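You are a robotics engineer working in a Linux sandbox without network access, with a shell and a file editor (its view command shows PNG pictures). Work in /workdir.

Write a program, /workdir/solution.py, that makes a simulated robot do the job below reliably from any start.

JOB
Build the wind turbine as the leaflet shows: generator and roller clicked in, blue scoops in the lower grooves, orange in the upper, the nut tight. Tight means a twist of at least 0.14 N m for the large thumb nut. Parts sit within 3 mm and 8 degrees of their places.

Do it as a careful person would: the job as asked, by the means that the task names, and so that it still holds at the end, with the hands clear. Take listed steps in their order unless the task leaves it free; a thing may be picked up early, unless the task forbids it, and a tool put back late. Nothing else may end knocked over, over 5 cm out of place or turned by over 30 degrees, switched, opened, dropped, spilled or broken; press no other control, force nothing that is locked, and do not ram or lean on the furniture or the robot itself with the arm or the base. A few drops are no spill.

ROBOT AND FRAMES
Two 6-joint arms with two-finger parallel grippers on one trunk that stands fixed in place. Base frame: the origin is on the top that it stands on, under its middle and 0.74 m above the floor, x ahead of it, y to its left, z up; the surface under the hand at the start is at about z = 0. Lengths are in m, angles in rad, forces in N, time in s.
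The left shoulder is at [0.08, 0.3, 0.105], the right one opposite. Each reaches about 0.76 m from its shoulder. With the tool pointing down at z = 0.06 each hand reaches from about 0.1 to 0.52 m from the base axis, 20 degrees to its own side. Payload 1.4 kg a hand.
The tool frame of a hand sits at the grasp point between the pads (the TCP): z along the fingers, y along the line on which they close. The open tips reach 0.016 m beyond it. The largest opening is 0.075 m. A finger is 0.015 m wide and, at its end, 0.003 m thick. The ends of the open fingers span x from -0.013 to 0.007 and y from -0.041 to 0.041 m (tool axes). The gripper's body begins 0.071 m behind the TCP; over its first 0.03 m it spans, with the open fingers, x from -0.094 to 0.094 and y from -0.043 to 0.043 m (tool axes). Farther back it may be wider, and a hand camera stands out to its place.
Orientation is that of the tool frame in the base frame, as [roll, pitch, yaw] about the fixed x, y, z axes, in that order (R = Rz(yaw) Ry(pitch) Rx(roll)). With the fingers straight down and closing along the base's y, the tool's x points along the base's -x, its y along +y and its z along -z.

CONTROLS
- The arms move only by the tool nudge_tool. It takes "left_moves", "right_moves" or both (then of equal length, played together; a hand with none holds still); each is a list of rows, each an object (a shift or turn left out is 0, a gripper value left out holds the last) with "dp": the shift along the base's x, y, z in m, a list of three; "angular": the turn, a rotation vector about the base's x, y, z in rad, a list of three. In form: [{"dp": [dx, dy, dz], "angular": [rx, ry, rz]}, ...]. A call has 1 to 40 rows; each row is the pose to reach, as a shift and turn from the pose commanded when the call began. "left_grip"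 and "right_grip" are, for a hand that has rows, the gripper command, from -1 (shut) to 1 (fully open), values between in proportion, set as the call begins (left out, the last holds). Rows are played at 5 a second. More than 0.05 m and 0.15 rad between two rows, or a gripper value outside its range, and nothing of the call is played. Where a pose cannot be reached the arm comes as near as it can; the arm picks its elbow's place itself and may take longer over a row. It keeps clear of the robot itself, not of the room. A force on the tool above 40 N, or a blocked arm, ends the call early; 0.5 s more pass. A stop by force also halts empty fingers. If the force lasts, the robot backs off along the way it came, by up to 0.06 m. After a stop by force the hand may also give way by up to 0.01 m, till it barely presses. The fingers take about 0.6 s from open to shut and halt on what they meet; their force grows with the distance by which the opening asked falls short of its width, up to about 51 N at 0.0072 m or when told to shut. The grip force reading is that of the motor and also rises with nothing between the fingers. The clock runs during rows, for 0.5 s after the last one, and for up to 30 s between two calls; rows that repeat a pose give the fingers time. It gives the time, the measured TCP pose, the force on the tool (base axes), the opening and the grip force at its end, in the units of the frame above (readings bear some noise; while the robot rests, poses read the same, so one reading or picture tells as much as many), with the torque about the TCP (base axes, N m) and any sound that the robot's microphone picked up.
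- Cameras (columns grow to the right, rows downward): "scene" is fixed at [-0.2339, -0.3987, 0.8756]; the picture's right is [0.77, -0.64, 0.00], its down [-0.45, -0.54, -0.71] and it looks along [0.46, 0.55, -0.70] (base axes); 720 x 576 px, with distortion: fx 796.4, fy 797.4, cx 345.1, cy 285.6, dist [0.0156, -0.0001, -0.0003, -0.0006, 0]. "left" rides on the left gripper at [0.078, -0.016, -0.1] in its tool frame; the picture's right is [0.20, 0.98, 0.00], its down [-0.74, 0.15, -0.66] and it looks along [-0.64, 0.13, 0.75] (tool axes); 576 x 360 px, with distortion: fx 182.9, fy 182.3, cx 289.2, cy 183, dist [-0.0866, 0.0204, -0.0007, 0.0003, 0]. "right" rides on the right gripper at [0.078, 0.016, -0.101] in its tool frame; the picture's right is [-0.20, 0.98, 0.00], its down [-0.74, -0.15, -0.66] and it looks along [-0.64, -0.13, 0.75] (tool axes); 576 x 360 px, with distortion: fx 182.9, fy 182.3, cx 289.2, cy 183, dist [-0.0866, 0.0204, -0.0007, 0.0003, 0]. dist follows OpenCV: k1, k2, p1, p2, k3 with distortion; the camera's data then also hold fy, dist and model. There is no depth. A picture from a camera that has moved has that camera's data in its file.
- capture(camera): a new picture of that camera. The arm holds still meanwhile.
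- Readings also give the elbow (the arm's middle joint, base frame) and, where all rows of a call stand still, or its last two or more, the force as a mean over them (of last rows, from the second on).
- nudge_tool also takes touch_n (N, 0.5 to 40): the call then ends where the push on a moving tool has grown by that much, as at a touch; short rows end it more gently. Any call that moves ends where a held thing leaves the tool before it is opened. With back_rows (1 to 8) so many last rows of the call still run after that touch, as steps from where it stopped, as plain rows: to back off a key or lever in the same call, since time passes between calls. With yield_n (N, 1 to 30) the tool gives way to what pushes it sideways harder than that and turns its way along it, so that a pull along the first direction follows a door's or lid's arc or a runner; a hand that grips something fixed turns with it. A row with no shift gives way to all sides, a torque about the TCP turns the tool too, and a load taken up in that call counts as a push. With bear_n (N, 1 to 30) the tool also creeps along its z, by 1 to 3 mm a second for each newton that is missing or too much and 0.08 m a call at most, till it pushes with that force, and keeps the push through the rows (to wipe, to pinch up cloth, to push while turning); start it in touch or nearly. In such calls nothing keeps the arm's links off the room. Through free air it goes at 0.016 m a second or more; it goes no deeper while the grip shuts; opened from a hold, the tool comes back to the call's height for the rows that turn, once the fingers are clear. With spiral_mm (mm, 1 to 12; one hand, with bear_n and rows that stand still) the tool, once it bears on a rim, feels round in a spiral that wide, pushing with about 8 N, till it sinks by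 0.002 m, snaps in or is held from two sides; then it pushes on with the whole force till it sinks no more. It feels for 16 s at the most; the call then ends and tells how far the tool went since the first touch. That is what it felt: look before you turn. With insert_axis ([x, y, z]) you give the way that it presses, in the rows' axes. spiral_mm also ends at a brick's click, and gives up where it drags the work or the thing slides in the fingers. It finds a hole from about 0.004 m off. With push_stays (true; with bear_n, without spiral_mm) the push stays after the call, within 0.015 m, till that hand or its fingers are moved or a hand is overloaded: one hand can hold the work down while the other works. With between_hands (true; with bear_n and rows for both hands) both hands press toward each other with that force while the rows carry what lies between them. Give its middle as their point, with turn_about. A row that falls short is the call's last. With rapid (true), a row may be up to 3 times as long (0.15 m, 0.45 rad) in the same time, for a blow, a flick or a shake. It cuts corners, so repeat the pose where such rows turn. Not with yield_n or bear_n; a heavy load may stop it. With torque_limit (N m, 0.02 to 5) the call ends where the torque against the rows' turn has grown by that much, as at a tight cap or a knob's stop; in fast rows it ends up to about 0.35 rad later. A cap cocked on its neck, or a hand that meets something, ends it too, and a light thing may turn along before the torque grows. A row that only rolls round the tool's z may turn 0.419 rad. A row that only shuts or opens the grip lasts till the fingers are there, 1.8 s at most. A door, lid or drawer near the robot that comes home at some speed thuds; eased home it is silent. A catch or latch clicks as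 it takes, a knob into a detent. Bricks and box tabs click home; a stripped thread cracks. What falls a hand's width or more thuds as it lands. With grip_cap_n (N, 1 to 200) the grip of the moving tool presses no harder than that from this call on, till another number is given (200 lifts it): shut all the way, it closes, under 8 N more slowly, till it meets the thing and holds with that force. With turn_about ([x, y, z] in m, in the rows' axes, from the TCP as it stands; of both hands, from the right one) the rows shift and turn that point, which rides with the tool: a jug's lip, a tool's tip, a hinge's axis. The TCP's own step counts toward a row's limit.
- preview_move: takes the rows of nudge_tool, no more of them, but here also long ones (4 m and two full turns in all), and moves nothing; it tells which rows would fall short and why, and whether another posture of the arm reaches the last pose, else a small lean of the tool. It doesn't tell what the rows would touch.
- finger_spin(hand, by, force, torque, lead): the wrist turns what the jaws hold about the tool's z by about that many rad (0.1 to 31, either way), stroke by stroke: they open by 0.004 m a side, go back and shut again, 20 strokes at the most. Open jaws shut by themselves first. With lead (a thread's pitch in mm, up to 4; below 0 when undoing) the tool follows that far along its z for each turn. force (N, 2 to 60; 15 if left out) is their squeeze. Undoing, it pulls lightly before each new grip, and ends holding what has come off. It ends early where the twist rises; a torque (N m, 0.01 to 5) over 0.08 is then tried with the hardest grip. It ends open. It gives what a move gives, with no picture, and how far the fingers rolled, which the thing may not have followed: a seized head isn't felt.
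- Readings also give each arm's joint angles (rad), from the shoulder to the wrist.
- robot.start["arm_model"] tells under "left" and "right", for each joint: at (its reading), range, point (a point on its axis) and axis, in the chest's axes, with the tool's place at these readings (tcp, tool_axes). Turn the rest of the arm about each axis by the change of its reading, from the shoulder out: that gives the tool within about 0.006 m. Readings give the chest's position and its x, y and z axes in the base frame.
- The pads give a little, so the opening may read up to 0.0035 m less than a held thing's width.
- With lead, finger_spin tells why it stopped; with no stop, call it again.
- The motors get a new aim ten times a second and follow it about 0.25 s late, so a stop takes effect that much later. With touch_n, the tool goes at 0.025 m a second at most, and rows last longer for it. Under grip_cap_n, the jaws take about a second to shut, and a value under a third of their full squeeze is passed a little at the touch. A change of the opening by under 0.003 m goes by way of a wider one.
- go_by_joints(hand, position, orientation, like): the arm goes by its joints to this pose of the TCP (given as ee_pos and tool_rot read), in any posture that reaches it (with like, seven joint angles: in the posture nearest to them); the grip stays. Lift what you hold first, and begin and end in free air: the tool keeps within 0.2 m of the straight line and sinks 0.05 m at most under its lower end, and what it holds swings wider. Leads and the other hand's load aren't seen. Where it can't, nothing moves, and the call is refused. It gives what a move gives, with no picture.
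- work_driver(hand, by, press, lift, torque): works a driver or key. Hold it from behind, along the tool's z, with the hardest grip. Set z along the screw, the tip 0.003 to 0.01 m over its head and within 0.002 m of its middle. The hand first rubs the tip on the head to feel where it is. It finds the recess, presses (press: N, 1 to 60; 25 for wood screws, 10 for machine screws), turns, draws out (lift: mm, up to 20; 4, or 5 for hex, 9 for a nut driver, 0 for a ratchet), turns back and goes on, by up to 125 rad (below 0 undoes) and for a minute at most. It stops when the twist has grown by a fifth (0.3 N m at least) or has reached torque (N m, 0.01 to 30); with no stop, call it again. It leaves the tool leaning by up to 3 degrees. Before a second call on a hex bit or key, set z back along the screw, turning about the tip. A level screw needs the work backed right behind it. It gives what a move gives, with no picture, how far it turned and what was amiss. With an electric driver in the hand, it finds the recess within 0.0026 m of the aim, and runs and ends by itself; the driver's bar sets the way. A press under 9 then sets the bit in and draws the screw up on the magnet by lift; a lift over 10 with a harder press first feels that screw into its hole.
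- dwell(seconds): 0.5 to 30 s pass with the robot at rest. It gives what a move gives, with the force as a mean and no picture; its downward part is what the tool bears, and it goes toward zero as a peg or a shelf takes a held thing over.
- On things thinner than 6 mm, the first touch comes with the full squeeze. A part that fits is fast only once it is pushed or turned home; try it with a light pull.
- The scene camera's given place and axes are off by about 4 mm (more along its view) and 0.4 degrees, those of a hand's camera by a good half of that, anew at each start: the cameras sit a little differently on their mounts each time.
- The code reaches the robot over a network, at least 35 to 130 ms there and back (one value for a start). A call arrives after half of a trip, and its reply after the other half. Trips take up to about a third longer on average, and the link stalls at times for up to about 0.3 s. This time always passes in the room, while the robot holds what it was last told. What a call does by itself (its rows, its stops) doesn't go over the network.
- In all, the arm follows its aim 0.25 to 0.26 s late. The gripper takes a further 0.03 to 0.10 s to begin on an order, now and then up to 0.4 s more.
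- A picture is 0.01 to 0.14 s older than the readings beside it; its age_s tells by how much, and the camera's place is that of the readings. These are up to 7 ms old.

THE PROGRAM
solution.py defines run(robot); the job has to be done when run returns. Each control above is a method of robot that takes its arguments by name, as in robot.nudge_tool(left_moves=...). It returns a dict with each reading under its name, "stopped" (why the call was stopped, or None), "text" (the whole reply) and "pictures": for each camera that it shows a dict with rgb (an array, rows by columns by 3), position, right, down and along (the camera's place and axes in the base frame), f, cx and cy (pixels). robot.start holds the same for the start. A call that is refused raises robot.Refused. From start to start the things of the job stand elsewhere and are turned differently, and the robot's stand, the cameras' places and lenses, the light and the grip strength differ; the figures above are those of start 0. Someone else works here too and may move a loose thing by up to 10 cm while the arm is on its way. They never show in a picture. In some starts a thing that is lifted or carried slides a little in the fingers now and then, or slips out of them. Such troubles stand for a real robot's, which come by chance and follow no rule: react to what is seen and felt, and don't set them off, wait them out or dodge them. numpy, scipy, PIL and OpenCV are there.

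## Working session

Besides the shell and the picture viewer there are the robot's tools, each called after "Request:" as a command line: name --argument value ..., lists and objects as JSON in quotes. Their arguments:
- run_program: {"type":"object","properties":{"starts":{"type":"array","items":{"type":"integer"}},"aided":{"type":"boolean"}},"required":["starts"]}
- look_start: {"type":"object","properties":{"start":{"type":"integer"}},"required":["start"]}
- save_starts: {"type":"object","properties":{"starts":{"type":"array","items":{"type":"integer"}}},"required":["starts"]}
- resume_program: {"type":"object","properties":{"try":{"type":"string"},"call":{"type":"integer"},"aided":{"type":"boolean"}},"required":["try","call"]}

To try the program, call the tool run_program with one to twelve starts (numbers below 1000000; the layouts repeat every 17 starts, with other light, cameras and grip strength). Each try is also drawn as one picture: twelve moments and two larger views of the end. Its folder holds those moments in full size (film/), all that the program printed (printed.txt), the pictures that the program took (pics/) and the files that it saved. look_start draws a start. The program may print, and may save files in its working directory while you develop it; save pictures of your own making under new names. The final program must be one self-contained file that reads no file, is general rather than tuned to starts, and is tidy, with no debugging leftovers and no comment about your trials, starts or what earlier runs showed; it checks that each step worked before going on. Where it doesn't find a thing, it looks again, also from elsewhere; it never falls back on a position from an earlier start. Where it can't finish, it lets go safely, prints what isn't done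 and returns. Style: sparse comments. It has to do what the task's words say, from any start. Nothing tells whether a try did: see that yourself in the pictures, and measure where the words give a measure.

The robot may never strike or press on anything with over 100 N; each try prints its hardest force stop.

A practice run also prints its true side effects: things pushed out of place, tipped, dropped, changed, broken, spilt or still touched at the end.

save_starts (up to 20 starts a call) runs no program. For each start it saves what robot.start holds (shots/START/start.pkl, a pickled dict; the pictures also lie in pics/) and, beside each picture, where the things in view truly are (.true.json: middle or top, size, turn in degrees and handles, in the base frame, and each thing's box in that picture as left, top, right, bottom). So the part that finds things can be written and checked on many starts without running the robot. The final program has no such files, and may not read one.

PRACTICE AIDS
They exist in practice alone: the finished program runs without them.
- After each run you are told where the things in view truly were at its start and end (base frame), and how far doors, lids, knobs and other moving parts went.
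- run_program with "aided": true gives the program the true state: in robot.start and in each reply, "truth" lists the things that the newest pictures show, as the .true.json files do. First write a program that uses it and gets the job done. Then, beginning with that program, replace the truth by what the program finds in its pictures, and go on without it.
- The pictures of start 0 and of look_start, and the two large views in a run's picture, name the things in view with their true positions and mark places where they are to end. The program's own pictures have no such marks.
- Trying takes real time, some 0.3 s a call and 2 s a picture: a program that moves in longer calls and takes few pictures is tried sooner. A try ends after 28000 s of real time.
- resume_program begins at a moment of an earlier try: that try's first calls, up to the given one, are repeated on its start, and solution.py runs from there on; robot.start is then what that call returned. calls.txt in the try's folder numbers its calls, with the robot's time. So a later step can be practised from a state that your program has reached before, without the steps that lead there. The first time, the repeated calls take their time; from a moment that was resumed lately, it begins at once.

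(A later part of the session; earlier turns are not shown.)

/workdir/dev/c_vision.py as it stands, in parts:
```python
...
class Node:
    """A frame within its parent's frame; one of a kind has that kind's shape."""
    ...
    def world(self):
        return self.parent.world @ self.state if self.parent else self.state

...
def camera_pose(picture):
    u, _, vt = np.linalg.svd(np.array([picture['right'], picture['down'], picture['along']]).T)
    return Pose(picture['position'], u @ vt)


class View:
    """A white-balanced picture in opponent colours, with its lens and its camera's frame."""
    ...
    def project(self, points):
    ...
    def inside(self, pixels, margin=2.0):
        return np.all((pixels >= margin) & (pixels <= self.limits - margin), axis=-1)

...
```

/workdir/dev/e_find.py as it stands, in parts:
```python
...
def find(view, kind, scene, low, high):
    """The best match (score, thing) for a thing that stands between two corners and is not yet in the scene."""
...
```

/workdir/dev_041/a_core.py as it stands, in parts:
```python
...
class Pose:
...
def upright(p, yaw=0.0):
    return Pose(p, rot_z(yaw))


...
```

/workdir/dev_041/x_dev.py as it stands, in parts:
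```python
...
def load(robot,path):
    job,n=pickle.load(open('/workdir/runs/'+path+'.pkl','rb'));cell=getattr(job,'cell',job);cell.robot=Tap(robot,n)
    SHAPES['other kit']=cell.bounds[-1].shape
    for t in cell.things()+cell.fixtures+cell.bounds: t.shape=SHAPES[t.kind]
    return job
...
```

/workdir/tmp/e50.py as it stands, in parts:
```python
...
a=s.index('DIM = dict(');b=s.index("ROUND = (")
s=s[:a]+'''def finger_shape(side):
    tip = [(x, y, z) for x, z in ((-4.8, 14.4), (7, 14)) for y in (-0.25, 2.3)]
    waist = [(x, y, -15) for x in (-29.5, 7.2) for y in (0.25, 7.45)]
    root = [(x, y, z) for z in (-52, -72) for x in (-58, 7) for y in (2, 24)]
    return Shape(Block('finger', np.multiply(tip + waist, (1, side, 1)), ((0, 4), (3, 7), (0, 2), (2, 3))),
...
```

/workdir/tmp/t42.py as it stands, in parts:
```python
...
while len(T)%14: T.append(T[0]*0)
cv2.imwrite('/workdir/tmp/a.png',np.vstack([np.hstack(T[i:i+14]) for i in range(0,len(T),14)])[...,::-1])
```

Request:
run_program --starts '[102,103,106,107,108,109,111,112,113,114,116,118]'

```text
start 102: the program ran to its end; ended at 1055 s after 759 calls; force stops 0; side effects: none; picture: runs/042_start102/film.png
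truly, at the start (base frame, m): ball bearing middle [0.45, -0.047, 0.004], turned 93.0 degrees; rotor plate middle [0.353, 0.29, 0.028], turned -89.0 degrees; blue scoop middle [0.123, 0.179, 0.026], turned 180.0 degrees; blue scoop middle [0.508, -0.01, 0.026], turned -128.0 degrees; blue scoop middle [0.228, 0.006, 0.026], turned -135.0 degrees; rotor plate middle [0.48, 0.13, 0.028], turned -90.0 degrees; orange scoop middle [0.305, -0.071, 0.026], turned -134.0 degrees; orange scoop middle [0.196, 0.068, 0.026], turned 14.0 degrees; orange scoop middle [0.222, 0.123, 0.026], turned -55.0 degrees; rotor disc middle [0.428, 0.466, 0.007], turned -172.0 degrees; generator middle [0.313, -0.178, 0.018], turned -62.0 degrees; drive roller middle [0.16, -0.009, 0.006], turned -71.0 degrees; large thumb nut middle [0.438, 0.007, 0.008], turned -77.0 degrees; axle keeper middle [0.395, -0.31, 0.005], turned -90.0 degrees; bumper middle [0.395, -0.255, 0.007], turned -90.0 degrees; solar battery middle [0.471, -0.268, 0.011], turned 90.0 degrees
truly, at the end (base frame, m): rotor plate middle [0.345, 0.125, 0.142], turned -151.0 degrees; blue scoop middle [0.356, 0.096, 0.087], turned -89.0 degrees; blue scoop middle [0.314, 0.13, 0.087], turned 153.0 degrees; rotor plate middle [0.345, 0.125, 0.086], turned -86.0 degrees; orange scoop middle [0.323, 0.103, 0.143], turned -151.0 degrees; orange scoop middle [0.336, 0.155, 0.143], turned 89.0 degrees; rotor disc middle [0.345, 0.125, 0.177], turned 151.0 degrees; generator middle [0.345, 0.09, 0.034], turned 52.0 degrees; large thumb nut middle [0.345, 0.125, 0.192], turned -52.0 degrees; wheel axle middle [0.285, -0.36, 0.022], turned -90.0 degrees; wheel axle middle [0.285, -0.28, 0.022], turned -90.0 degrees; axle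 keeper middle [0.395, -0.37, 0.005], turned -90.0 degrees; buggy chassis middle [0.455, -0.56, 0.028], turned -90.0 degrees; axle keeper middle [0.395, -0.31, 0.005], turned -90.0 degrees; bumper middle [0.395, -0.255, 0.007], turned -90.0 degrees; roof panel middle [0.485, -0.738, 0.014], turned -90.0 degrees
Trying again: the fingers missed the generator.

start 103: the program ran to its end; ended at 1057 s after 788 calls; force stops 0; side effects: none; picture: runs/042_start103/film.png
truly, at the start (base frame, m): ball bearing middle [0.272, 0.067, 0.004], turned -53.0 degrees; drive wheel middle [0.157, 0.029, 0.007], turned -38.0 degrees; rotor plate middle [0.414, 0.321, 0.028], turned -73.0 degrees; blue scoop middle [0.185, -0.063, 0.026], turned 15.0 degrees; blue scoop middle [0.37, -0.075, 0.026], turned 123.0 degrees; blue scoop middle [0.264, 0.256, 0.026], turned -3.0 degrees; rotor plate middle [0.457, 0.149, 0.028], turned -160.0 degrees; orange scoop middle [0.273, 0.338, 0.026], turned -44.0 degrees; orange scoop middle [0.212, -0.116, 0.026], turned 49.0 degrees; orange scoop middle [0.442, -0.079, 0.026], turned 136.0 degrees; rotor disc middle [0.208, 0.442, 0.007], turned 156.0 degrees; generator middle [0.132, -0.116, 0.018], turned -60.0 degrees; drive roller middle [0.391, 0.009, 0.006], turned -84.0 degrees; large thumb nut middle [0.453, -0.003, 0.008], turned -56.0 degrees; axle keeper middle [0.395, -0.32, 0.005], turned -90.0 degrees; axle keeper middle [0.395, -0.26, 0.005], turned -90.0 degrees
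truly, at the end (base frame, m): rotor plate middle [0.345, 0.175, 0.086], turned -89.0 degrees; blue scoop middle [0.314, 0.182, 0.087], turned 150.0 degrees; blue scoop middle [0.355, 0.145, 0.087], turned -90.0 degrees; rotor plate middle [0.345, 0.175, 0.142], turned -150.0 degrees; orange scoop middle [0.376, 0.167, 0.143], turned -31.0 degrees; orange scoop middle [0.324, 0.152, 0.143], turned -150.0 degrees; rotor disc middle [0.345, 0.175, 0.177], turned 72.0 degrees; generator middle [0.345, 0.14, 0.034], turned 36.0 degrees; large thumb nut middle [0.345, 0.175, 0.192], turned 4.0 degrees; wheel axle middle [0.285, -0.31, 0.022], turned -90.0 degrees; buggy chassis middle [0.455, -0.51, 0.028], turned -90.0 degrees; wheel axle middle [0.285, -0.23, 0.022], turned -90.0 degrees; axle keeper middle [0.395, -0.32, 0.005], turned -90.0 degrees; axle keeper middle [0.395, -0.26, 0.005], turned -90.0 degrees; roof panel middle [0.485, -0.688, 0.014], turned -90.0 degrees; twin cell holder middle [0.49, -0.31, 0.009], turned -90.0 degrees

start 106: the program ran to its end; ended at 1219 s after 880 calls; force stops 0; side effects: none; picture: runs/042_start106/film.png
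truly, at the start (base frame, m): ball bearing middle [0.192, -0.059, 0.004], turned 53.0 degrees; drive wheel middle [0.185, 0.156, 0.007], turned 130.0 degrees; rotor plate middle [0.409, 0.326, 0.028], turned -81.0 degrees; blue scoop middle [0.337, -0.17, 0.026], turned -66.0 degrees; blue scoop middle [0.412, -0.088, 0.026], turned -44.0 degrees; blue scoop middle [0.252, -0.058, 0.026], turned -81.0 degrees; rotor plate middle [0.412, 0.022, 0.028], turned 92.0 degrees; orange scoop middle [0.162, 0.019, 0.026], turned -74.0 degrees; orange scoop middle [0.18, -0.229, 0.026], turned 62.0 degrees; rotor disc middle [0.249, 0.373, 0.007], turned -26.0 degrees; generator middle [0.274, 0.251, 0.018], turned 140.0 degrees; drive roller middle [0.05, -0.064, 0.006], turned 10.0 degrees; large thumb nut middle [0.368, 0.153, 0.008], turned -60.0 degrees; solar battery middle [0.421, -0.318, 0.011], turned 90.0 degrees; bumper middle [0.345, -0.305, 0.007], turned -90.0 degrees; cell rest middle [0.445, -0.318, 0.003], turned -90.0 degrees
truly, at the end (base frame, m): rotor plate middle [0.295, 0.075, 0.086], turned -89.0 degrees; blue scoop middle [0.265, 0.082, 0.087], turned 151.0 degrees; blue scoop middle [0.305, 0.045, 0.087], turned -90.0 degrees; rotor plate middle [0.295, 0.075, 0.142], turned 91.0 degrees; orange scoop middle [0.274, 0.052, 0.143], turned -150.0 degrees; orange scoop middle [0.286, 0.104, 0.143], turned 90.0 degrees; rotor disc middle [0.295, 0.075, 0.177], turned -98.0 degrees; generator middle [0.295, 0.04, 0.034], turned 91.0 degrees; large thumb nut middle [0.295, 0.075, 0.192], turned -24.0 degrees; wheel axle middle [0.235, -0.41, 0.022], turned -90.0 degrees; wheel axle middle [0.235, -0.33, 0.022], turned -90.0 degrees; axle keeper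 middle [0.345, -0.42, 0.005], turned -90.0 degrees; axle keeper middle [0.345, -0.36, 0.005], turned -90.0 degrees; buggy chassis middle [0.405, -0.61, 0.028], turned -90.0 degrees; bumper middle [0.345, -0.305, 0.007], turned -90.0 degrees; twin cell holder middle [0.44, -0.41, 0.009], turned -90.0 degrees
Trying again: it found no way there; nothing moved.

start 107: the program ran to its end; ended at 1479 s after 1144 calls; force stops 0; side effects: none; picture: runs/042_start107/film.png
truly, at the start (base frame, m): ball bearing middle [0.409, -0.06, 0.004], turned 112.0 degrees; drive wheel middle [0.34, 0.242, 0.007], turned 34.0 degrees; rotor plate middle [0.475, 0.213, 0.028], turned -90.0 degrees; blue scoop middle [0.191, 0.121, 0.026], turned -56.0 degrees; blue scoop middle [0.285, -0.135, 0.026], turned 180.0 degrees; blue scoop middle [0.293, -0.08, 0.026], turned 140.0 degrees; rotor plate middle [0.46, 0.074, 0.028], turned 36.0 degrees; orange scoop middle [0.143, -0.109, 0.026], turned 52.0 degrees; orange scoop middle [0.236, -0.024, 0.026], turned -28.0 degrees; rotor disc middle [0.383, 0.388, 0.007], turned -58.0 degrees; generator middle [0.257, 0.035, 0.018], turned 121.0 degrees; drive roller middle [0.499, -0.077, 0.006], turned -137.0 degrees; large thumb nut middle [0.368, -0.214, 0.008], turned -47.0 degrees; bumper middle [0.395, -0.305, 0.007], turned -90.0 degrees; axle keeper middle [0.395, -0.36, 0.005], turned -90.0 degrees; solar battery middle [0.471, -0.318, 0.011], turned 90.0 degrees
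truly, at the end (base frame, m): rotor plate middle [0.345, 0.075, 0.142], turned -151.0 degrees; blue scoop middle [0.354, 0.045, 0.087], turned -92.0 degrees; blue scoop middle [0.314, 0.083, 0.087], turned 148.0 degrees; rotor plate middle [0.345, 0.075, 0.086], turned 29.0 degrees; orange scoop middle [0.324, 0.052, 0.143], turned -151.0 degrees; orange scoop middle [0.337, 0.104, 0.143], turned 89.0 degrees; orange scoop middle [0.376, 0.067, 0.143], turned -30.0 degrees; rotor disc middle [0.345, 0.075, 0.177], turned -141.0 degrees; generator middle [0.345, 0.04, 0.034], turned 85.0 degrees; large thumb nut middle [0.369, -0.268, 0.008], turned -45.0 degrees; wheel axle middle [0.285, -0.41, 0.022], turned -90.0 degrees; wheel axle middle [0.285, -0.33, 0.022], turned -90.0 degrees; axle keeper middle [0.395, -0.42, 0.005], turned -90.0 degrees; axle keeper middle [0.395, -0.36, 0.005], turned -90.0 degrees; buggy chassis middle [0.455, -0.61, 0.028], turned -90.0 degrees; bumper middle [0.395, -0.305, 0.007], turned -90.0 degrees
Trying again: the fingers missed the nut.
Trying again: no nut is in sight.
Trying again: no nut is in sight.
Trying again: no nut is in sight.
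Trying again: no nut is in sight.
Stopped: no nut is in sight. Not fitted: nut

start 108: the program ran to its end; ended at 1034 s after 749 calls; force stops 0; side effects: none; picture: runs/042_start108/film.png
truly, at the start (base frame, m): ball bearing middle [0.366, -0.088, 0.004], turned -1.0 degrees; drive wheel middle [0.233, 0.041, 0.007], turned 48.0 degrees; rotor plate middle [0.458, 0.365, 0.028], turned 109.0 degrees; blue scoop middle [0.259, 0.329, 0.026], turned 103.0 degrees; blue scoop middle [0.237, 0.265, 0.026], turned 38.0 degrees; blue scoop middle [0.223, 0.153, 0.026], turned -127.0 degrees; rotor plate middle [0.473, 0.187, 0.028], turned -88.0 degrees; orange scoop middle [0.178, -0.149, 0.026], turned -68.0 degrees; orange scoop middle [0.469, 0.037, 0.026], turned 120.0 degrees; orange scoop middle [0.412, 0.012, 0.026], turned 79.0 degrees; rotor disc middle [0.181, 0.463, 0.007], turned 124.0 degrees; generator middle [0.176, 0.282, 0.018], turned -62.0 degrees; drive roller middle [0.309, 0.252, 0.006], turned -118.0 degrees; large thumb nut middle [0.41, -0.152, 0.008], turned 164.0 degrees; axle keeper middle [0.395, -0.32, 0.005], turned -90.0 degrees; axle keeper middle [0.395, -0.26, 0.005], turned -90.0 degrees
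truly, at the end (base frame, m): rotor plate middle [0.345, 0.175, 0.142], turned 91.0 degrees; blue scoop middle [0.354, 0.145, 0.087], turned -92.0 degrees; blue scoop middle [0.314, 0.182, 0.087], turned 149.0 degrees; rotor plate middle [0.345, 0.175, 0.086], turned -90.0 degrees; orange scoop middle [0.325, 0.152, 0.143], turned -149.0 degrees; rotor disc middle [0.345, 0.175, 0.177], turned 40.0 degrees; generator middle [0.345, 0.14, 0.034], turned -159.0 degrees; large thumb nut middle [0.345, 0.175, 0.192], turned -88.0 degrees; wheel axle middle [0.285, -0.31, 0.022], turned -90.0 degrees; buggy chassis middle [0.455, -0.51, 0.028], turned -90.0 degrees; wheel axle middle [0.285, -0.23, 0.022], turned -90.0 degrees; axle keeper middle [0.395, -0.32, 0.005], turned -90.0 degrees; axle keeper middle [0.395, -0.26, 0.005], turned -90.0 degrees; roof panel middle [0.485, -0.688, 0.014], turned -90.0 degrees; twin cell holder middle [0.49, -0.31, 0.009], turned -90.0 degrees; bumper middle [0.395, -0.205, 0.007], turned -90.0 degrees

start 109: the program ran to its end; ended at 1206 s after 857 calls; force stops 0; side effects: none; picture: runs/042_start109/film.png
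truly, at the start (base frame, m): ball bearing middle [0.21, -0.041, 0.004], turned 156.0 degrees; drive wheel middle [0.215, 0.314, 0.007], turned 29.0 degrees; rotor plate middle [0.202, 0.055, 0.028], turned 88.0 degrees; blue scoop middle [0.461, -0.098, 0.026], turned -180.0 degrees; blue scoop middle [0.145, -0.205, 0.026], turned 165.0 degrees; blue scoop middle [0.414, -0.174, 0.026], turned -62.0 degrees; rotor plate middle [0.446, 0.337, 0.028], turned -70.0 degrees; orange scoop middle [0.306, -0.023, 0.026], turned -118.0 degrees; orange scoop middle [0.26, -0.08, 0.026], turned 162.0 degrees; orange scoop middle [0.399, -0.116, 0.026], turned -112.0 degrees; rotor disc middle [0.23, 0.498, 0.007], turned 46.0 degrees; generator middle [0.403, -0.044, 0.018], turned 19.0 degrees; large thumb nut middle [0.429, 0.011, 0.008], turned 53.0 degrees; axle keeper middle [0.395, -0.31, 0.005], turned -90.0 degrees; bumper middle [0.395, -0.255, 0.007], turned -90.0 degrees; solar battery middle [0.471, -0.268, 0.011], turned 90.0 degrees
truly, at the end (base frame, m): rotor plate middle [0.345, 0.125, 0.142], turned 90.0 degrees; blue scoop middle [0.315, 0.132, 0.087], turned 152.0 degrees; blue scoop middle [0.355, 0.095, 0.087], turned -92.0 degrees; rotor plate middle [0.345, 0.125, 0.086], turned -90.0 degrees; orange scoop middle [0.324, 0.102, 0.143], turned -151.0 degrees; rotor disc middle [0.345, 0.125, 0.177], turned -38.0 degrees; generator middle [0.345, 0.09, 0.034], turned -89.0 degrees; large thumb nut middle [0.345, 0.125, 0.192], turned 77.0 degrees; wheel axle middle [0.285, -0.36, 0.022], turned -90.0 degrees; wheel axle middle [0.285, -0.28, 0.022], turned -90.0 degrees; axle keeper middle [0.395, -0.37, 0.005], turned -90.0 degrees; buggy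 chassis middle [0.455, -0.56, 0.028], turned -90.0 degrees; axle keeper middle [0.395, -0.31, 0.005], turned -90.0 degrees; bumper middle [0.395, -0.255, 0.007], turned -90.0 degrees; roof panel middle [0.485, -0.738, 0.014], turned -90.0 degrees; twin cell holder middle [0.49, -0.36, 0.009], turned -90.0 degrees

start 111: the program ran to its end; ended at 1282 s after 884 calls; force stops 0; side effects: none; picture: runs/042_start111/film.png
truly, at the start (base frame, m): ball bearing middle [0.045, -0.144, 0.004], turned -17.0 degrees; drive wheel middle [0.301, 0.207, 0.007], turned 81.0 degrees; rotor plate middle [0.201, -0.018, 0.028], turned -133.0 degrees; blue scoop middle [0.184, -0.154, 0.026], turned -151.0 degrees; blue scoop middle [0.43, 0.15, 0.026], turned 175.0 degrees; blue scoop middle [0.371, -0.174, 0.026], turned -178.0 degrees; rotor plate middle [0.471, 0.041, 0.028], turned -95.0 degrees; orange scoop middle [0.255, -0.19, 0.026], turned -43.0 degrees; orange scoop middle [0.431, -0.159, 0.026], turned -163.0 degrees; orange scoop middle [0.324, -0.267, 0.026], turned 76.0 degrees; rotor disc middle [0.462, 0.359, 0.007], turned 175.0 degrees; generator middle [0.203, 0.192, 0.018], turned -117.0 degrees; drive roller middle [0.447, -0.216, 0.006], turned 164.0 degrees; large thumb nut middle [0.355, -0.078, 0.008], turned 43.0 degrees; bumper middle [0.395, -0.305, 0.007], turned -90.0 degrees; axle keeper middle [0.395, -0.36, 0.005], turned -90.0 degrees
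truly, at the end (base frame, m): rotor plate middle [0.345, 0.075, 0.142], turned -150.0 degrees; blue scoop middle [0.354, 0.046, 0.087], turned -88.0 degrees; blue scoop middle [0.314, 0.082, 0.087], turned 148.0 degrees; rotor plate middle [0.345, 0.075, 0.086], turned -90.0 degrees; orange scoop middle [0.324, 0.052, 0.143], turned -151.0 degrees; orange scoop middle [0.336, 0.105, 0.143], turned 90.0 degrees; rotor disc middle [0.345, 0.075, 0.177], turned 150.0 degrees; generator middle [0.345, 0.04, 0.034], turned -153.0 degrees; large thumb nut middle [0.345, 0.075, 0.192], turned 91.0 degrees; wheel axle middle [0.285, -0.33, 0.022], turned -90.0 degrees; axle keeper middle [0.395, -0.42, 0.005], turned -90.0 degrees; axle keeper middle [0.395, -0.36, 0.005], turned -90.0 degrees; buggy chassis middle [0.455, -0.61, 0.028], turned -90.0 degrees; bumper middle [0.395, -0.305, 0.007], turned -90.0 degrees; twin cell holder middle [0.49, -0.41, 0.009], turned -90.0 degrees; solar battery middle [0.471, -0.318, 0.011], turned 90.0 degrees

start 112: the program ran to its end; ended at 1052 s after 789 calls; force stops 0; side effects: none; picture: runs/042_start112/film.png
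truly, at the start (base frame, m): ball bearing middle [0.043, 0.074, 0.004], turned 162.0 degrees; drive wheel middle [0.216, 0.35, 0.007], turned -20.0 degrees; rotor plate middle [0.359, 0.274, 0.028], turned -18.0 degrees; blue scoop middle [0.419, -0.044, 0.026], turned 16.0 degrees; blue scoop middle [0.264, -0.007, 0.026], turned 111.0 degrees; blue scoop middle [0.305, -0.087, 0.026], turned -70.0 degrees; rotor plate middle [0.154, 0.062, 0.028], turned 143.0 degrees; orange scoop middle [0.391, -0.167, 0.026], turned 158.0 degrees; orange scoop middle [0.203, 0.191, 0.026], turned -178.0 degrees; orange scoop middle [0.276, -0.168, 0.026], turned -106.0 degrees; rotor disc middle [0.337, 0.47, 0.007], turned 152.0 degrees; generator middle [0.254, -0.097, 0.018], turned -101.0 degrees; drive roller middle [0.453, -0.089, 0.006], turned -58.0 degrees; large thumb nut middle [0.398, 0.117, 0.008], turned 33.0 degrees; solar battery middle [0.421, -0.268, 0.011], turned 90.0 degrees; axle keeper middle [0.345, -0.31, 0.005], turned -90.0 degrees
truly, at the end (base frame, m): rotor plate middle [0.295, 0.125, 0.142], turned -29.0 degrees; blue scoop middle [0.265, 0.132, 0.087], turned 150.0 degrees; blue scoop middle [0.305, 0.095, 0.087], turned -91.0 degrees; rotor plate middle [0.295, 0.125, 0.086], turned 151.0 degrees; orange scoop middle [0.274, 0.102, 0.143], turned -150.0 degrees; orange scoop middle [0.286, 0.155, 0.143], turned 90.0 degrees; rotor disc middle [0.295, 0.125, 0.177], turned 91.0 degrees; generator middle [0.295, 0.09, 0.034], turned 7.0 degrees; large thumb nut middle [0.295, 0.125, 0.192], turned 130.0 degrees; buggy chassis middle [0.405, -0.56, 0.028], turned -90.0 degrees; wheel axle middle [0.235, -0.28, 0.022], turned -90.0 degrees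; axle keeper middle [0.345, -0.31, 0.005], turned -90.0 degrees; roof panel middle [0.435, -0.738, 0.014], turned -90.0 degrees; twin cell holder middle [0.44, -0.36, 0.009], turned -90.0 degrees; bumper middle [0.345, -0.255, 0.007], turned -90.0 degrees; solar battery middle [0.421, -0.268, 0.011], turned 90.0 degrees

start 113: the program ran to its end; ended at 1519 s after 1145 calls; force stops 0; side effects: none; picture: runs/042_start113/film.png
truly, at the start (base frame, m): ball bearing middle [0.168, -0.128, 0.004], turned -171.0 degrees; drive wheel middle [0.468, 0.233, 0.007], turned -30.0 degrees; rotor plate middle [0.292, 0.331, 0.028], turned -81.0 degrees; blue scoop middle [0.433, -0.004, 0.026], turned 94.0 degrees; blue scoop middle [0.274, 0.179, 0.026], turned 147.0 degrees; blue scoop middle [0.22, -0.049, 0.026], turned -76.0 degrees; rotor plate middle [0.449, 0.122, 0.028], turned 4.0 degrees; orange scoop middle [0.299, -0.016, 0.026], turned 34.0 degrees; orange scoop middle [0.391, 0.237, 0.026], turned -16.0 degrees; orange scoop middle [0.37, -0.146, 0.026], turned 36.0 degrees; rotor disc middle [0.388, 0.508, 0.007], turned -139.0 degrees; generator middle [0.322, 0.043, 0.018], turned 35.0 degrees; drive roller middle [0.246, 0.063, 0.006], turned 169.0 degrees; large thumb nut middle [0.21, 0.234, 0.008], turned 124.0 degrees; axle keeper middle [0.395, -0.32, 0.005], turned -90.0 degrees; axle keeper middle [0.395, -0.26, 0.005], turned -90.0 degrees
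truly, at the end (base frame, m): rotor plate middle [0.345, 0.175, 0.086], turned -91.0 degrees; blue scoop middle [0.315, 0.183, 0.087], turned 149.0 degrees; blue scoop middle [0.354, 0.145, 0.087], turned -90.0 degrees; rotor plate middle [0.345, 0.175, 0.142], turned 89.0 degrees; orange scoop middle [0.376, 0.167, 0.143], turned -30.0 degrees; orange scoop middle [0.324, 0.153, 0.143], turned -151.0 degrees; orange scoop middle [0.337, 0.205, 0.143], turned 90.0 degrees; rotor disc middle [0.345, 0.175, 0.177], turned -150.0 degrees; generator middle [0.345, 0.14, 0.034], turned 96.0 degrees; large thumb nut middle [0.345, 0.175, 0.192], turned 136.0 degrees; wheel axle middle [0.285, -0.31, 0.022], turned -90.0 degrees; buggy chassis middle [0.455, -0.51, 0.028], turned -90.0 degrees; wheel axle middle [0.285, -0.23, 0.022], turned -90.0 degrees; roof panel middle [0.485, -0.688, 0.014], turned -90.0 degrees; twin cell holder middle [0.49, -0.31, 0.009], turned -90.0 degrees
Trying again: the bearing did not go in.
Trying again: the blue slipped out of the fingers.

start 114: the program ran to its end; ended at 993 s after 712 calls; force stops 0; side effects: none; picture: runs/042_start114/film.png
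truly, at the start (base frame, m): ball bearing middle [0.157, 0.087, 0.004], turned -126.0 degrees; drive wheel middle [0.193, 0.208, 0.007], turned -169.0 degrees; rotor plate middle [0.437, 0.386, 0.028], turned -51.0 degrees; blue scoop middle [0.209, 0.053, 0.026], turned -97.0 degrees; blue scoop middle [0.394, -0.016, 0.026], turned 95.0 degrees; blue scoop middle [0.409, -0.094, 0.026], turned 96.0 degrees; rotor plate middle [0.476, 0.19, 0.028], turned -89.0 degrees; orange scoop middle [0.347, 0.047, 0.026], turned -40.0 degrees; orange scoop middle [0.499, 0.032, 0.026], turned 163.0 degrees; orange scoop middle [0.201, -0.099, 0.026], turned 34.0 degrees; rotor disc middle [0.277, 0.539, 0.007], turned -2.0 degrees; generator middle [0.332, -0.014, 0.018], turned -165.0 degrees; drive roller middle [0.08, 0.034, 0.006], turned -80.0 degrees; large thumb nut middle [0.313, -0.107, 0.008], turned -164.0 degrees; axle keeper middle [0.395, -0.32, 0.005], turned -90.0 degrees; axle keeper middle [0.395, -0.26, 0.005], turned -90.0 degrees
truly, at the end (base frame, m): rotor plate middle [0.345, 0.175, 0.142], turned -30.0 degrees; blue scoop middle [0.354, 0.145, 0.087], turned -89.0 degrees; blue scoop middle [0.315, 0.182, 0.087], turned 149.0 degrees; rotor plate middle [0.345, 0.175, 0.086], turned -90.0 degrees; orange scoop middle [0.324, 0.152, 0.143], turned -152.0 degrees; rotor disc middle [0.345, 0.175, 0.177], turned -62.0 degrees; generator middle [0.345, 0.14, 0.034], turned -80.0 degrees; large thumb nut middle [0.345, 0.175, 0.192], turned -92.0 degrees; wheel axle middle [0.285, -0.31, 0.022], turned -90.0 degrees; buggy chassis middle [0.455, -0.51, 0.028], turned -90.0 degrees; wheel axle middle [0.285, -0.23, 0.022], turned -90.0 degrees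; axle keeper middle [0.395, -0.32, 0.005], turned -90.0 degrees; roof panel middle [0.485, -0.688, 0.014], turned -90.0 degrees; axle keeper middle [0.395, -0.26, 0.005], turned -90.0 degrees

start 116: the program ran to its end; ended at 1072 s after 793 calls; force stops 0; side effects: none; picture: runs/042_start116/film.png
truly, at the start (base frame, m): ball bearing middle [0.418, -0.199, 0.004], turned -91.0 degrees; drive wheel middle [0.239, 0.244, 0.007], turned 17.0 degrees; rotor plate middle [0.413, 0.257, 0.028], turned -92.0 degrees; blue scoop middle [0.076, -0.03, 0.026], turned -94.0 degrees; blue scoop middle [0.131, -0.001, 0.026], turned -60.0 degrees; blue scoop middle [0.232, -0.066, 0.026], turned -56.0 degrees; rotor plate middle [0.421, 0.119, 0.028], turned -90.0 degrees; orange scoop middle [0.336, -0.106, 0.026], turned -120.0 degrees; orange scoop middle [0.222, 0.05, 0.026], turned -149.0 degrees; orange scoop middle [0.204, 0.128, 0.026], turned 99.0 degrees; rotor disc middle [0.222, 0.364, 0.007], turned 26.0 degrees; generator middle [0.07, 0.077, 0.018], turned -138.0 degrees; drive roller middle [0.155, 0.212, 0.006], turned 68.0 degrees; large thumb nut middle [0.434, -0.077, 0.008], turned 84.0 degrees; solar battery middle [0.421, -0.268, 0.011], turned 90.0 degrees; axle keeper middle [0.345, -0.31, 0.005], turned -90.0 degrees
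truly, at the end (base frame, m): rotor plate middle [0.295, 0.125, 0.142], turned -152.0 degrees; blue scoop middle [0.265, 0.129, 0.087], turned 155.0 degrees; blue scoop middle [0.307, 0.095, 0.087], turned -85.0 degrees; rotor plate middle [0.295, 0.125, 0.086], turned -85.0 degrees; orange scoop middle [0.325, 0.117, 0.143], turned -31.0 degrees; orange scoop middle [0.273, 0.103, 0.143], turned -154.0 degrees; orange scoop middle [0.288, 0.155, 0.143], turned 87.0 degrees; rotor disc middle [0.295, 0.125, 0.177], turned -37.0 degrees; generator middle [0.295, 0.09, 0.034], turned -175.0 degrees; large thumb nut middle [0.295, 0.125, 0.192], turned 132.0 degrees; wheel axle middle [0.235, -0.36, 0.022], turned -90.0 degrees; buggy chassis middle [0.405, -0.56, 0.028], turned -90.0 degrees; axle keeper middle [0.345, -0.37, 0.005], turned -90.0 degrees; wheel axle middle [0.235, -0.28, 0.022], turned -90.0 degrees; axle keeper middle [0.345, -0.31, 0.005], turned -90.0 degrees; twin cell holder middle [0.44, -0.36, 0.009], turned -90.0 degrees

start 118: the program ran to its end; ended at 1053 s after 769 calls; force stops 0; side effects: none; picture: runs/042_start118/film.png
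truly, at the start (base frame, m): ball bearing middle [0.208, 0.478, 0.004], turned -49.0 degrees; drive wheel middle [0.44, 0.743, 0.007], turned -159.0 degrees; rotor plate middle [0.438, 0.615, 0.028], turned -87.0 degrees; blue scoop middle [0.366, 0.33, 0.026], turned -96.0 degrees; blue scoop middle [0.292, 0.329, 0.026], turned -30.0 degrees; blue scoop middle [0.444, 0.318, 0.026], turned -82.0 degrees; rotor plate middle [0.48, 0.49, 0.028], turned -87.0 degrees; orange scoop middle [0.307, 0.378, 0.026], turned 29.0 degrees; orange scoop middle [0.269, 0.217, 0.026], turned 30.0 degrees; orange scoop middle [0.431, 0.166, 0.026], turned -49.0 degrees; rotor disc middle [0.168, 0.655, 0.007], turned -27.0 degrees; generator middle [0.161, 0.381, 0.018], turned -114.0 degrees; drive roller middle [0.133, 0.165, 0.006], turned 36.0 degrees; large thumb nut middle [0.331, 0.227, 0.008], turned 137.0 degrees; buggy chassis middle [0.455, -0.21, 0.028], turned -90.0 degrees; roof panel middle [0.485, -0.388, 0.014], turned -90.0 degrees
truly, at the end (base frame, m): rotor plate middle [0.345, 0.475, 0.142], turned -147.0 degrees; blue scoop middle [0.355, 0.446, 0.087], turned -89.0 degrees; blue scoop middle [0.315, 0.481, 0.087], turned 151.0 degrees; rotor plate middle [0.345, 0.475, 0.086], turned -89.0 degrees; orange scoop middle [0.325, 0.451, 0.143], turned -149.0 degrees; orange scoop middle [0.377, 0.469, 0.143], turned -30.0 degrees; rotor disc middle [0.345, 0.475, 0.177], turned -64.0 degrees; generator middle [0.345, 0.44, 0.034], turned 126.0 degrees; large thumb nut middle [0.345, 0.475, 0.192], turned -126.0 degrees; roof panel middle [0.485, -0.388, 0.014], turned -90.0 degrees
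```

```bash
cd /workdir && cp solution.py tmp/solution_042.py; cp -r dev dev_042; ls runs/042_start107/pics | wc -l; grep -n capture runs/042_start107/calls.txt | wc -l; sed -n 1,5p runs/042_start107/calls.txt | cut -c1-200; awk 'NR>640 && NR<760' runs/042_start107/calls.txt | cut -c1-70 | awk '{printf "%s | ", $0} END{print ""}' | cut -c1-6000; ls runs/042_start107/pics | tail -5
```

```text
838
416
1 2.0 s nudge_tool
2 2.8 s go_by_joints
3 4.7 s nudge_tool
4 5.5 s go_by_joints
5 5.5 s capture
641 709.3 s go_by_joints | 642 710.1 s go_by_joints | 643 710.8 s go_by_joints | 644 711.6 s go_by_joints | 645 712.3 s go_by_joints | 646 714.5 s nudge_tool | 647 715.9 s nudge_tool | 648 715.9 s capture | 649 721.4 s nudge_tool | 650 721.4 s capture | 651 721.5 s capture | 652 722.4 s capture | 653 725.1 s nudge_tool | 654 725.1 s capture | 655 726.6 s go_by_joints | 656 727.4 s go_by_joints | 657 728.1 s go_by_joints | 658 728.9 s go_by_joints | 659 729.6 s go_by_joints | 660 730.4 s go_by_joints | 661 731.1 s go_by_joints | 662 731.9 s go_by_joints | 663 732.6 s go_by_joints | 664 733.4 s go_by_joints | 665 734.1 s go_by_joints | 666 734.9 s go_by_joints | 667 735.6 s go_by_joints | 668 736.4 s go_by_joints | 669 737.1 s go_by_joints | 670 738.7 s nudge_tool | 671 740.0 s nudge_tool | 672 741.6 s nudge_tool | 673 741.6 s capture | 674 742.9 s capture | 675 742.9 s capture | 676 747.1 s nudge_tool | 677 748.4 s nudge_tool | 678 748.5 s capture | 679 748.5 s capture | 680 749.3 s preview_move | 681 751.0 s nudge_tool | 682 752.6 s nudge_tool | 683 752.6 s capture | 684 754.0 s go_by_joints | 685 754.8 s go_by_joints | 686 755.5 s go_by_joints | 687 756.2 s go_by_joints | 688 757.0 s go_by_joints | 689 759.4 s nudge_tool | 690 760.7 s nudge_tool | 691 760.8 s capture | 692 766.4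 s nudge_tool | 693 766.4 s capture | 694 766.4 s capture | 695 767.1 s capture | 696 769.8 s nudge_tool | 697 769.9 s capture | 698 771.3 s go_by_joints | 699 772.0 s go_by_joints | 700 772.8 s go_by_joints | 701 773.5 s go_by_joints | 702 774.3 s go_by_joints | 703 775.0 s go_by_joints | 704 775.8 s go_by_joints | 705 776.5 s go_by_joints | 706 777.3 s go_by_joints | 707 778.0 s go_by_joints | 708 778.8 s go_by_joints | 709 779.5 s go_by_joints | 710 780.3 s go_by_joints | 711 781.0 s go_by_joints | 712 781.8 s go_by_joints | 713 782.5 s go_by_joints | 714 783.3 s go_by_joints | 715 784.0 s go_by_joints | 716 784.8 s go_by_joints | 717 786.4 s nudge_tool | 718 787.9 s nudge_tool | 719 789.5 s nudge_tool | 720 789.5 s capture | 721 791.2 s capture | 722 791.3 s capture | 723 796.8 s nudge_tool | 724 798.5 s nudge_tool | 725 798.6 s capture | 726 798.6 s capture | 727 799.3 s preview_move | 728 801.1 s nudge_tool | 729 802.6 s nudge_tool | 730 802.7 s capture | 731 803.6 s go_by_joints | 732 804.3 s go_by_joints | 733 805.1 s go_by_joints | 734 805.8 s go_by_joints | 735 808.2 s nudge_tool | 736 809.5 s nudge_tool | 737 809.6 s capture | 738 815.6 s nudge_tool | 739 815.6 s capture | 740 815.6 s capture | 741 817.9 s nudge_tool | 742 818.0 s capture | 743 819.4 s go_by_joints | 744 820.2 s go_by_joints | 745 820.9 s go_by_joints | 746 821.7 s go_by_joints | 747 822.5 s go_by_joints | 748 823.2 s go_by_joints | 749 824.0 s go_by_joints | 750 824.7 s go_by_joints | 751 825.5 s go_by_joints | 752 826.2 s go_by_joints | 753 827.0 s go_by_joints | 754 827.7 s go_by_joints | 755 828.5 s go_by_joints | 756 829.2 s go_by_joints | 757 830.0 s go_by_joints | 758 830.7 s go_by_joints | 759 831.5 s go_by_joints | 
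996_right.png
998_scene.json
998_scene.png
999_right.json
999_right.png
```

View /workdir/runs/042_start107/film.png

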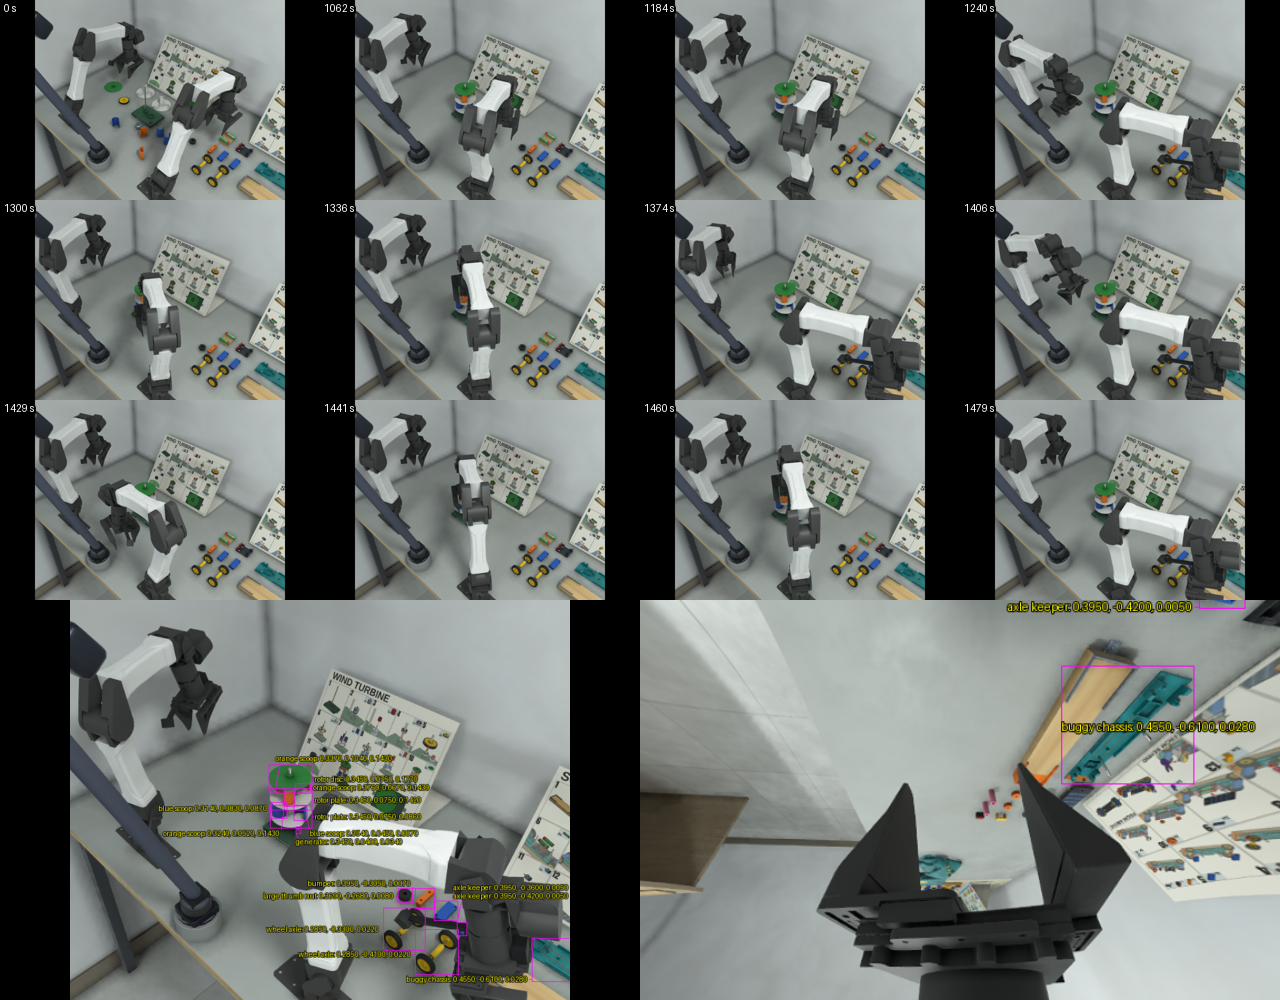

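```bash
cd /workdir && cat dev/x_util.py | head -50; awk '$2>1020 && $2<1200' runs/042_start107/calls.txt | awk '{printf "%s %s %s| ", $1,$2,substr($4,1,3)} END{print ""}' | cut -c1-3000; ls runs/042_start107/pics | sort -n | grep png | awk -F_ '$1>780 && $1<900' | tr '\n' ' '; cat runs/042_start107/pics/999_right.json
```

```text
import sys,pickle,time
sys.path.insert(0,'/workdir/dev')
from c_vision import *
from x_sheet import sheet
np.set_printoptions(precision=2,suppress=True,linewidth=200)
KIND={'ball bearing':'bearing','drive wheel':'wheel','rotor plate':'plate','blue scoop':'blue','orange scoop':'orange','rotor disc':'disc','generator':'generator','drive roller':'roller','large thumb nut':'nut'}
def true_pose(t):
    k=KIND[t['name']];yaw=t['yaw']*DEG;p=np.array([*t['centre'][:2],t['foot_top_z'][0]])
    if k in('blue','orange'):
        yaw+=np.pi/2;p=p-polar(yaw,.009)
    return upright(p,yaw)
def true_nodes(truth):
    out=[]
    for t in truth:
        if t['name'] in KIND:
            k=KIND[t['name']];out.append(Node(true_pose(t),None,k))
    return out
def read_pose(r,h): return Pose(r[h+'_ee_pos'],Rotation.from_euler('xyz',r[h+'_tool_rot']).as_matrix())
def rgb_of(view): return np.clip(cv2.transform(view.image,np.linalg.inv(OPPONENT)),0,255).astype(np.uint8)
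def overlay(view,outlines,z=2,crop=None):
    im=rgb_of(view);x0=y0=0
    if crop is not None:
        x0,y0,x1,y1=[int(v) for v in crop];x0=max(x0,0);y0=max(y0,0);im=im[y0:y1,x0:x1]
    im=cv2.resize(im,None,fx=z,fy=z,interpolation=cv2.INTER_CUBIC)
    for o in outlines:
        if o.view is not view or not o.count: continue
        miss,w,_=o.misfit(1);pts=o.thing.world(o.points)
        for p,m,ww in zip((view.project(pts)-(x0,y0)+.5)*z-.5,miss,w):
            if abs(p).max()<1e4: cv2.circle(im,(int(p[0]*16),int(p[1]*16)),12,(0,255,0) if abs(m)<1 and ww>0 else (255,0,255),-1,cv2.LINE_AA,4)
    return im

def masked(view,scene,im=None):
    im=rgb_of(view) if im is None else im
    h,w=im.shape[:2];px=np.stack(np.meshgrid(np.arange(w),np.arange(h)),-1).reshape(-1,2).astype(float)
    m=(cast(scene,view.node.world.p,view.rays(px))[1].reshape(h,w)==PAINT['unknown']).astype(np.uint8)
    im[cv2.morphologyEx(m,cv2.MORPH_GRADIENT,np.ones((2,2)))>0]=(255,255,0);return im
import json
SH={0:(.345,.125),1:(.345,.175),2:(.345,.275),3:(.295,.025),4:(.295,.075),5:(.345,.075),6:(.345,.175),7:(.345,.125),8:(.345,.225),9:(.345,.075),10:(.295,.125),11:(.345,.175),12:(.345,.175),13:(.345,.175),14:(.295,.125),15:(.345,.275),16:(.345,.475)}
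SAVED=list(range(34))+[50,67,84]
def load_start(i):
    d=pickle.load(open(f'/workdir/shots/{i}/start.pkl','rb'));tr={}
    for j in [k for k in SAVED if k%17==i%17]:
        for c in ('scene','left','right'):
            for t in json.load(open(f'/workdir/shots/{j}/pics/000_{c}.true.json'))['things']:
                if t['name'] in KIND and not any(n==t['name'] and norm(np.array(p)-t['centre'])<.005 for n,p in tr): tr[(t['name'],tuple(t['centre']))]=t
    return d,true_nodes(tr.values()),Node(upright([*SH[i%17],0],-np.pi/2),None,'base')
def gripper_nodes(tool,gap): return [Node(Pose((0,s*gap/2,0)),tool,k) for s,k in ((1,'finger+'),(-1,'finger-'),(0,'palm'))]
870 1020.4 nud| 871 1020.5 cap| 872 1021.3 cap| 873 1024.7 nud| 874 1024.7 cap| 875 1025.5 cap| 876 1029.7 nud| 877 1029.7 cap| 878 1030.9 cap| 879 1034.8 nud| 880 1034.8 cap| 881 1035.9 cap| 882 1040.8 nud| 883 1040.9 cap| 884 1041.8 cap| 885 1045.6 nud| 886 1045.6 cap| 887 1046.8 cap| 888 1049.3 nud| 889 1054.2 nud| 890 1054.3 cap| 891 1055.2 cap| 892 1058.1 nud| 893 1058.1 cap| 894 1058.8 cap| 895 1062.0 nud| 896 1062.1 cap| 897 1062.9 cap| 898 1066.0 nud| 899 1066.1 cap| 900 1066.9 cap| 901 1071.0 nud| 902 1071.0 cap| 903 1071.7 cap| 904 1075.3 nud| 905 1075.4 cap| 906 1076.3 cap| 907 1080.7 nud| 908 1080.8 cap| 909 1082.1 cap| 910 1085.5 nud| 911 1085.5 cap| 912 1086.5 cap| 913 1090.3 nud| 914 1090.5 cap| 915 1091.2 cap| 916 1094.6 nud| 917 1094.6 cap| 918 1095.5 cap| 919 1099.7 nud| 920 1099.7 cap| 921 1100.6 cap| 922 1103.5 nud| 923 1103.5 cap| 924 1104.6 cap| 925 1105.0 cap| 926 1105.0 cap| 927 1110.2 nud| 928 1113.2 nud| 929 1113.3 cap| 930 1114.0 cap| 931 1117.5 nud| 932 1117.5 cap| 933 1118.4 cap| 934 1123.3 nud| 935 1123.4 cap| 936 1124.2 cap| 937 1127.5 nud| 938 1127.5 cap| 939 1128.3 cap| 940 1135.0 nud|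 941 1135.0 cap| 942 1135.7 cap| 943 1144.7 nud| 944 1144.8 cap| 945 1145.5 cap| 946 1148.7 nud| 947 1148.8 cap| 948 1149.7 cap| 949 1153.8 nud| 950 1153.8 cap| 951 1154.5 cap| 952 1158.3 nud| 953 1158.3 cap| 954 1159.0 cap| 955 1163.6 nud| 956 1163.7 cap| 957 1164.4 cap| 958 1167.6 nud| 959 1167.6 cap| 960 1168.3 cap| 961 1170.8 nud| 962 1175.7 nud| 963 1175.8 cap| 964 1176.8 cap| 965 1179.6 nud| 966 1179.7 cap| 967 1180.4 cap| 968 1184.0 nud| 969 1184.0 cap| 970 1185.2 cap| 971 1188.0 nud| 972 1188.1 cap| 973 1189.1 cap| 974 1193.1 nud| 975 1193.1 cap| 976 1194.0 cap| 977 1197.7 nud| 978 1197.7 cap| 979 1198.4 cap| 
800_left.png 801_scene.png 804_left.png 805_scene.png 809_left.png 812_left.png 813_scene.png 815_scene.png 816_left.png 818_scene.png 819_left.png 821_scene.png 822_left.png 824_scene.png 825_left.png 827_scene.png 828_left.png 830_scene.png 831_left.png 833_scene.png 834_left.png 836_scene.png 837_left.png 839_scene.png 840_left.png 842_scene.png 843_left.png 845_scene.png 846_left.png 849_scene.png 850_right.png 852_scene.png 853_right.png 855_scene.png 856_right.png 858_scene.png 859_right.png 861_scene.png 862_right.png 864_scene.png 865_right.png 867_scene.png 868_right.png 870_scene.png 871_right.png 873_scene.png 874_right.png 876_scene.png 877_right.png 879_scene.png 880_right.png 882_scene.png 883_right.png 884_left.png 885_scene.png 888_scene.png 889_left.png 891_scene.png 892_left.png 894_scene.png 895_left.png 897_scene.png 898_left.png {"position": [0.0323, -0.1813, 0.2436], "right": [-0.8864, 0.4617, 0.0327], "down": [0.3335, 0.588, 0.7369], "along": [0.3211, 0.664, -0.6752], "f": 182.9, "cx": 289.2, "cy": 183.0, "fy": 182.3, "dist": [-0.0866, 0.0204, -0.0007, 0.0003, 0], "model": "radial", "age_s": 0.021}
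```

```bash
cd /workdir && cat > tmp/t51.py <<'EOF'
import sys;sys.path.insert(0,'/workdir/dev')
from x_dev import *
import glob
run='042_start107'
base=Node(upright((.345,.075,0),-np.pi/2),None,'base')
bounds=[Node(Pose(),base,k) for k in('wall','other kit')]
ims=[]
for f in sorted(glob.glob(f'runs/{run}/pics/8[0-8]*.png')):
    p=json.load(open(f[:-3]+'json'));p['rgb']=cv2.imread(f)[...,::-1]
    v=View(p,Node(camera_pose(p)));px=v.project(np.array([.369,-.268,.008]))
    if not v.inside(px,5): continue
    s,t=find(v,'nut',[base],(.30,-.34),(.44,-.2))
    print(f[-13:-4],round(s,2),t and (t.world.p[:2]*1e3).round(),end=' | ')
    if 'scene' not in f or len(ims)%4==0:
        im=cv2.getRectSubPix(np.ascontiguousarray(p['rgb']),(60,60),tuple(map(float,px)));im=cv2.resize(im,None,fx=3,fy=3,interpolation=cv2.INTER_CUBIC);cv2.putText(im,f[-13:-4]+f' {s:.2f}',(2,12),0,.4,(255,0,0));ims.append(im)
ims+= [ims[0]*0]*(-len(ims)%7)
cv2.imwrite('tmp/a.png',np.vstack([np.hstack(ims[i:i+7]) for i in range(0,len(ims),7)])[...,::-1])
EOF
python3 tmp/t51.py
```

```text
/800_left 0.3 [ 382. -336.] | 801_scene 0.83 [ 379. -198.] | /804_left 0.37 [ 370. -217.] | 805_scene 0.84 [ 379. -198.] | /809_left 0.37 [ 370. -269.] | /812_left 0.36 [ 373. -273.] | 813_scene 0.79 [ 380. -253.] | 815_scene 0.79 [ 380. -253.] | /816_left 0.65 [ 364. -250.] | 818_scene 0.79 [ 380. -253.] | /819_left 0.1 [ 320. -269.] | 821_scene 0.78 [ 380. -253.] | 824_scene 0.78 [ 380. -253.] | 827_scene 0.78 [ 380. -253.] | /828_left 0.04 [ 312. -274.] | 830_scene 0.78 [ 380. -253.] | 833_scene 0.78 [ 380. -253.] | 836_scene 0.78 [ 380. -253.] | /837_left 0.68 [ 367. -254.] | 839_scene 0.79 [ 380. -253.] | /840_left 0.68 [ 369. -256.] | 842_scene 0.79 [ 380. -253.] | 845_scene 0.78 [ 380. -253.] | 849_scene 0.78 [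 380. -253.] | 850_right 0.22 [ 375. -263.] | 852_scene 0.78 [ 380. -253.] | 855_scene 0.78 [ 380. -253.] | 856_right 0.71 [ 371. -270.] | 858_scene 0.69 [ 380. -253.] | 859_right 0.69 [ 366. -271.] | 861_scene 0.79 [ 380. -253.] | 864_scene 0.79 [ 380. -253.] | 867_scene 0.79 [ 380. -253.] | 868_right 0.16 [ 373. -261.] | 870_scene 0.78 [ 380. -253.] | 871_right 0.8 [ 368. -271.] | 873_scene 0.79 [ 380. -253.] | 876_scene 0.78 [ 380. -253.] | 879_scene 0.78 [ 380. -253.] | 880_right 0.22 [ 373. -264.] | 882_scene 0.78 [ 380. -253.] | 883_right 0.72 [ 368. -274.] | 885_scene 0.78 [ 380. -253.] | 888_scene 0.78 [ 380. -253.] | /889_left 0.67 [ 364. -247.] | 
```

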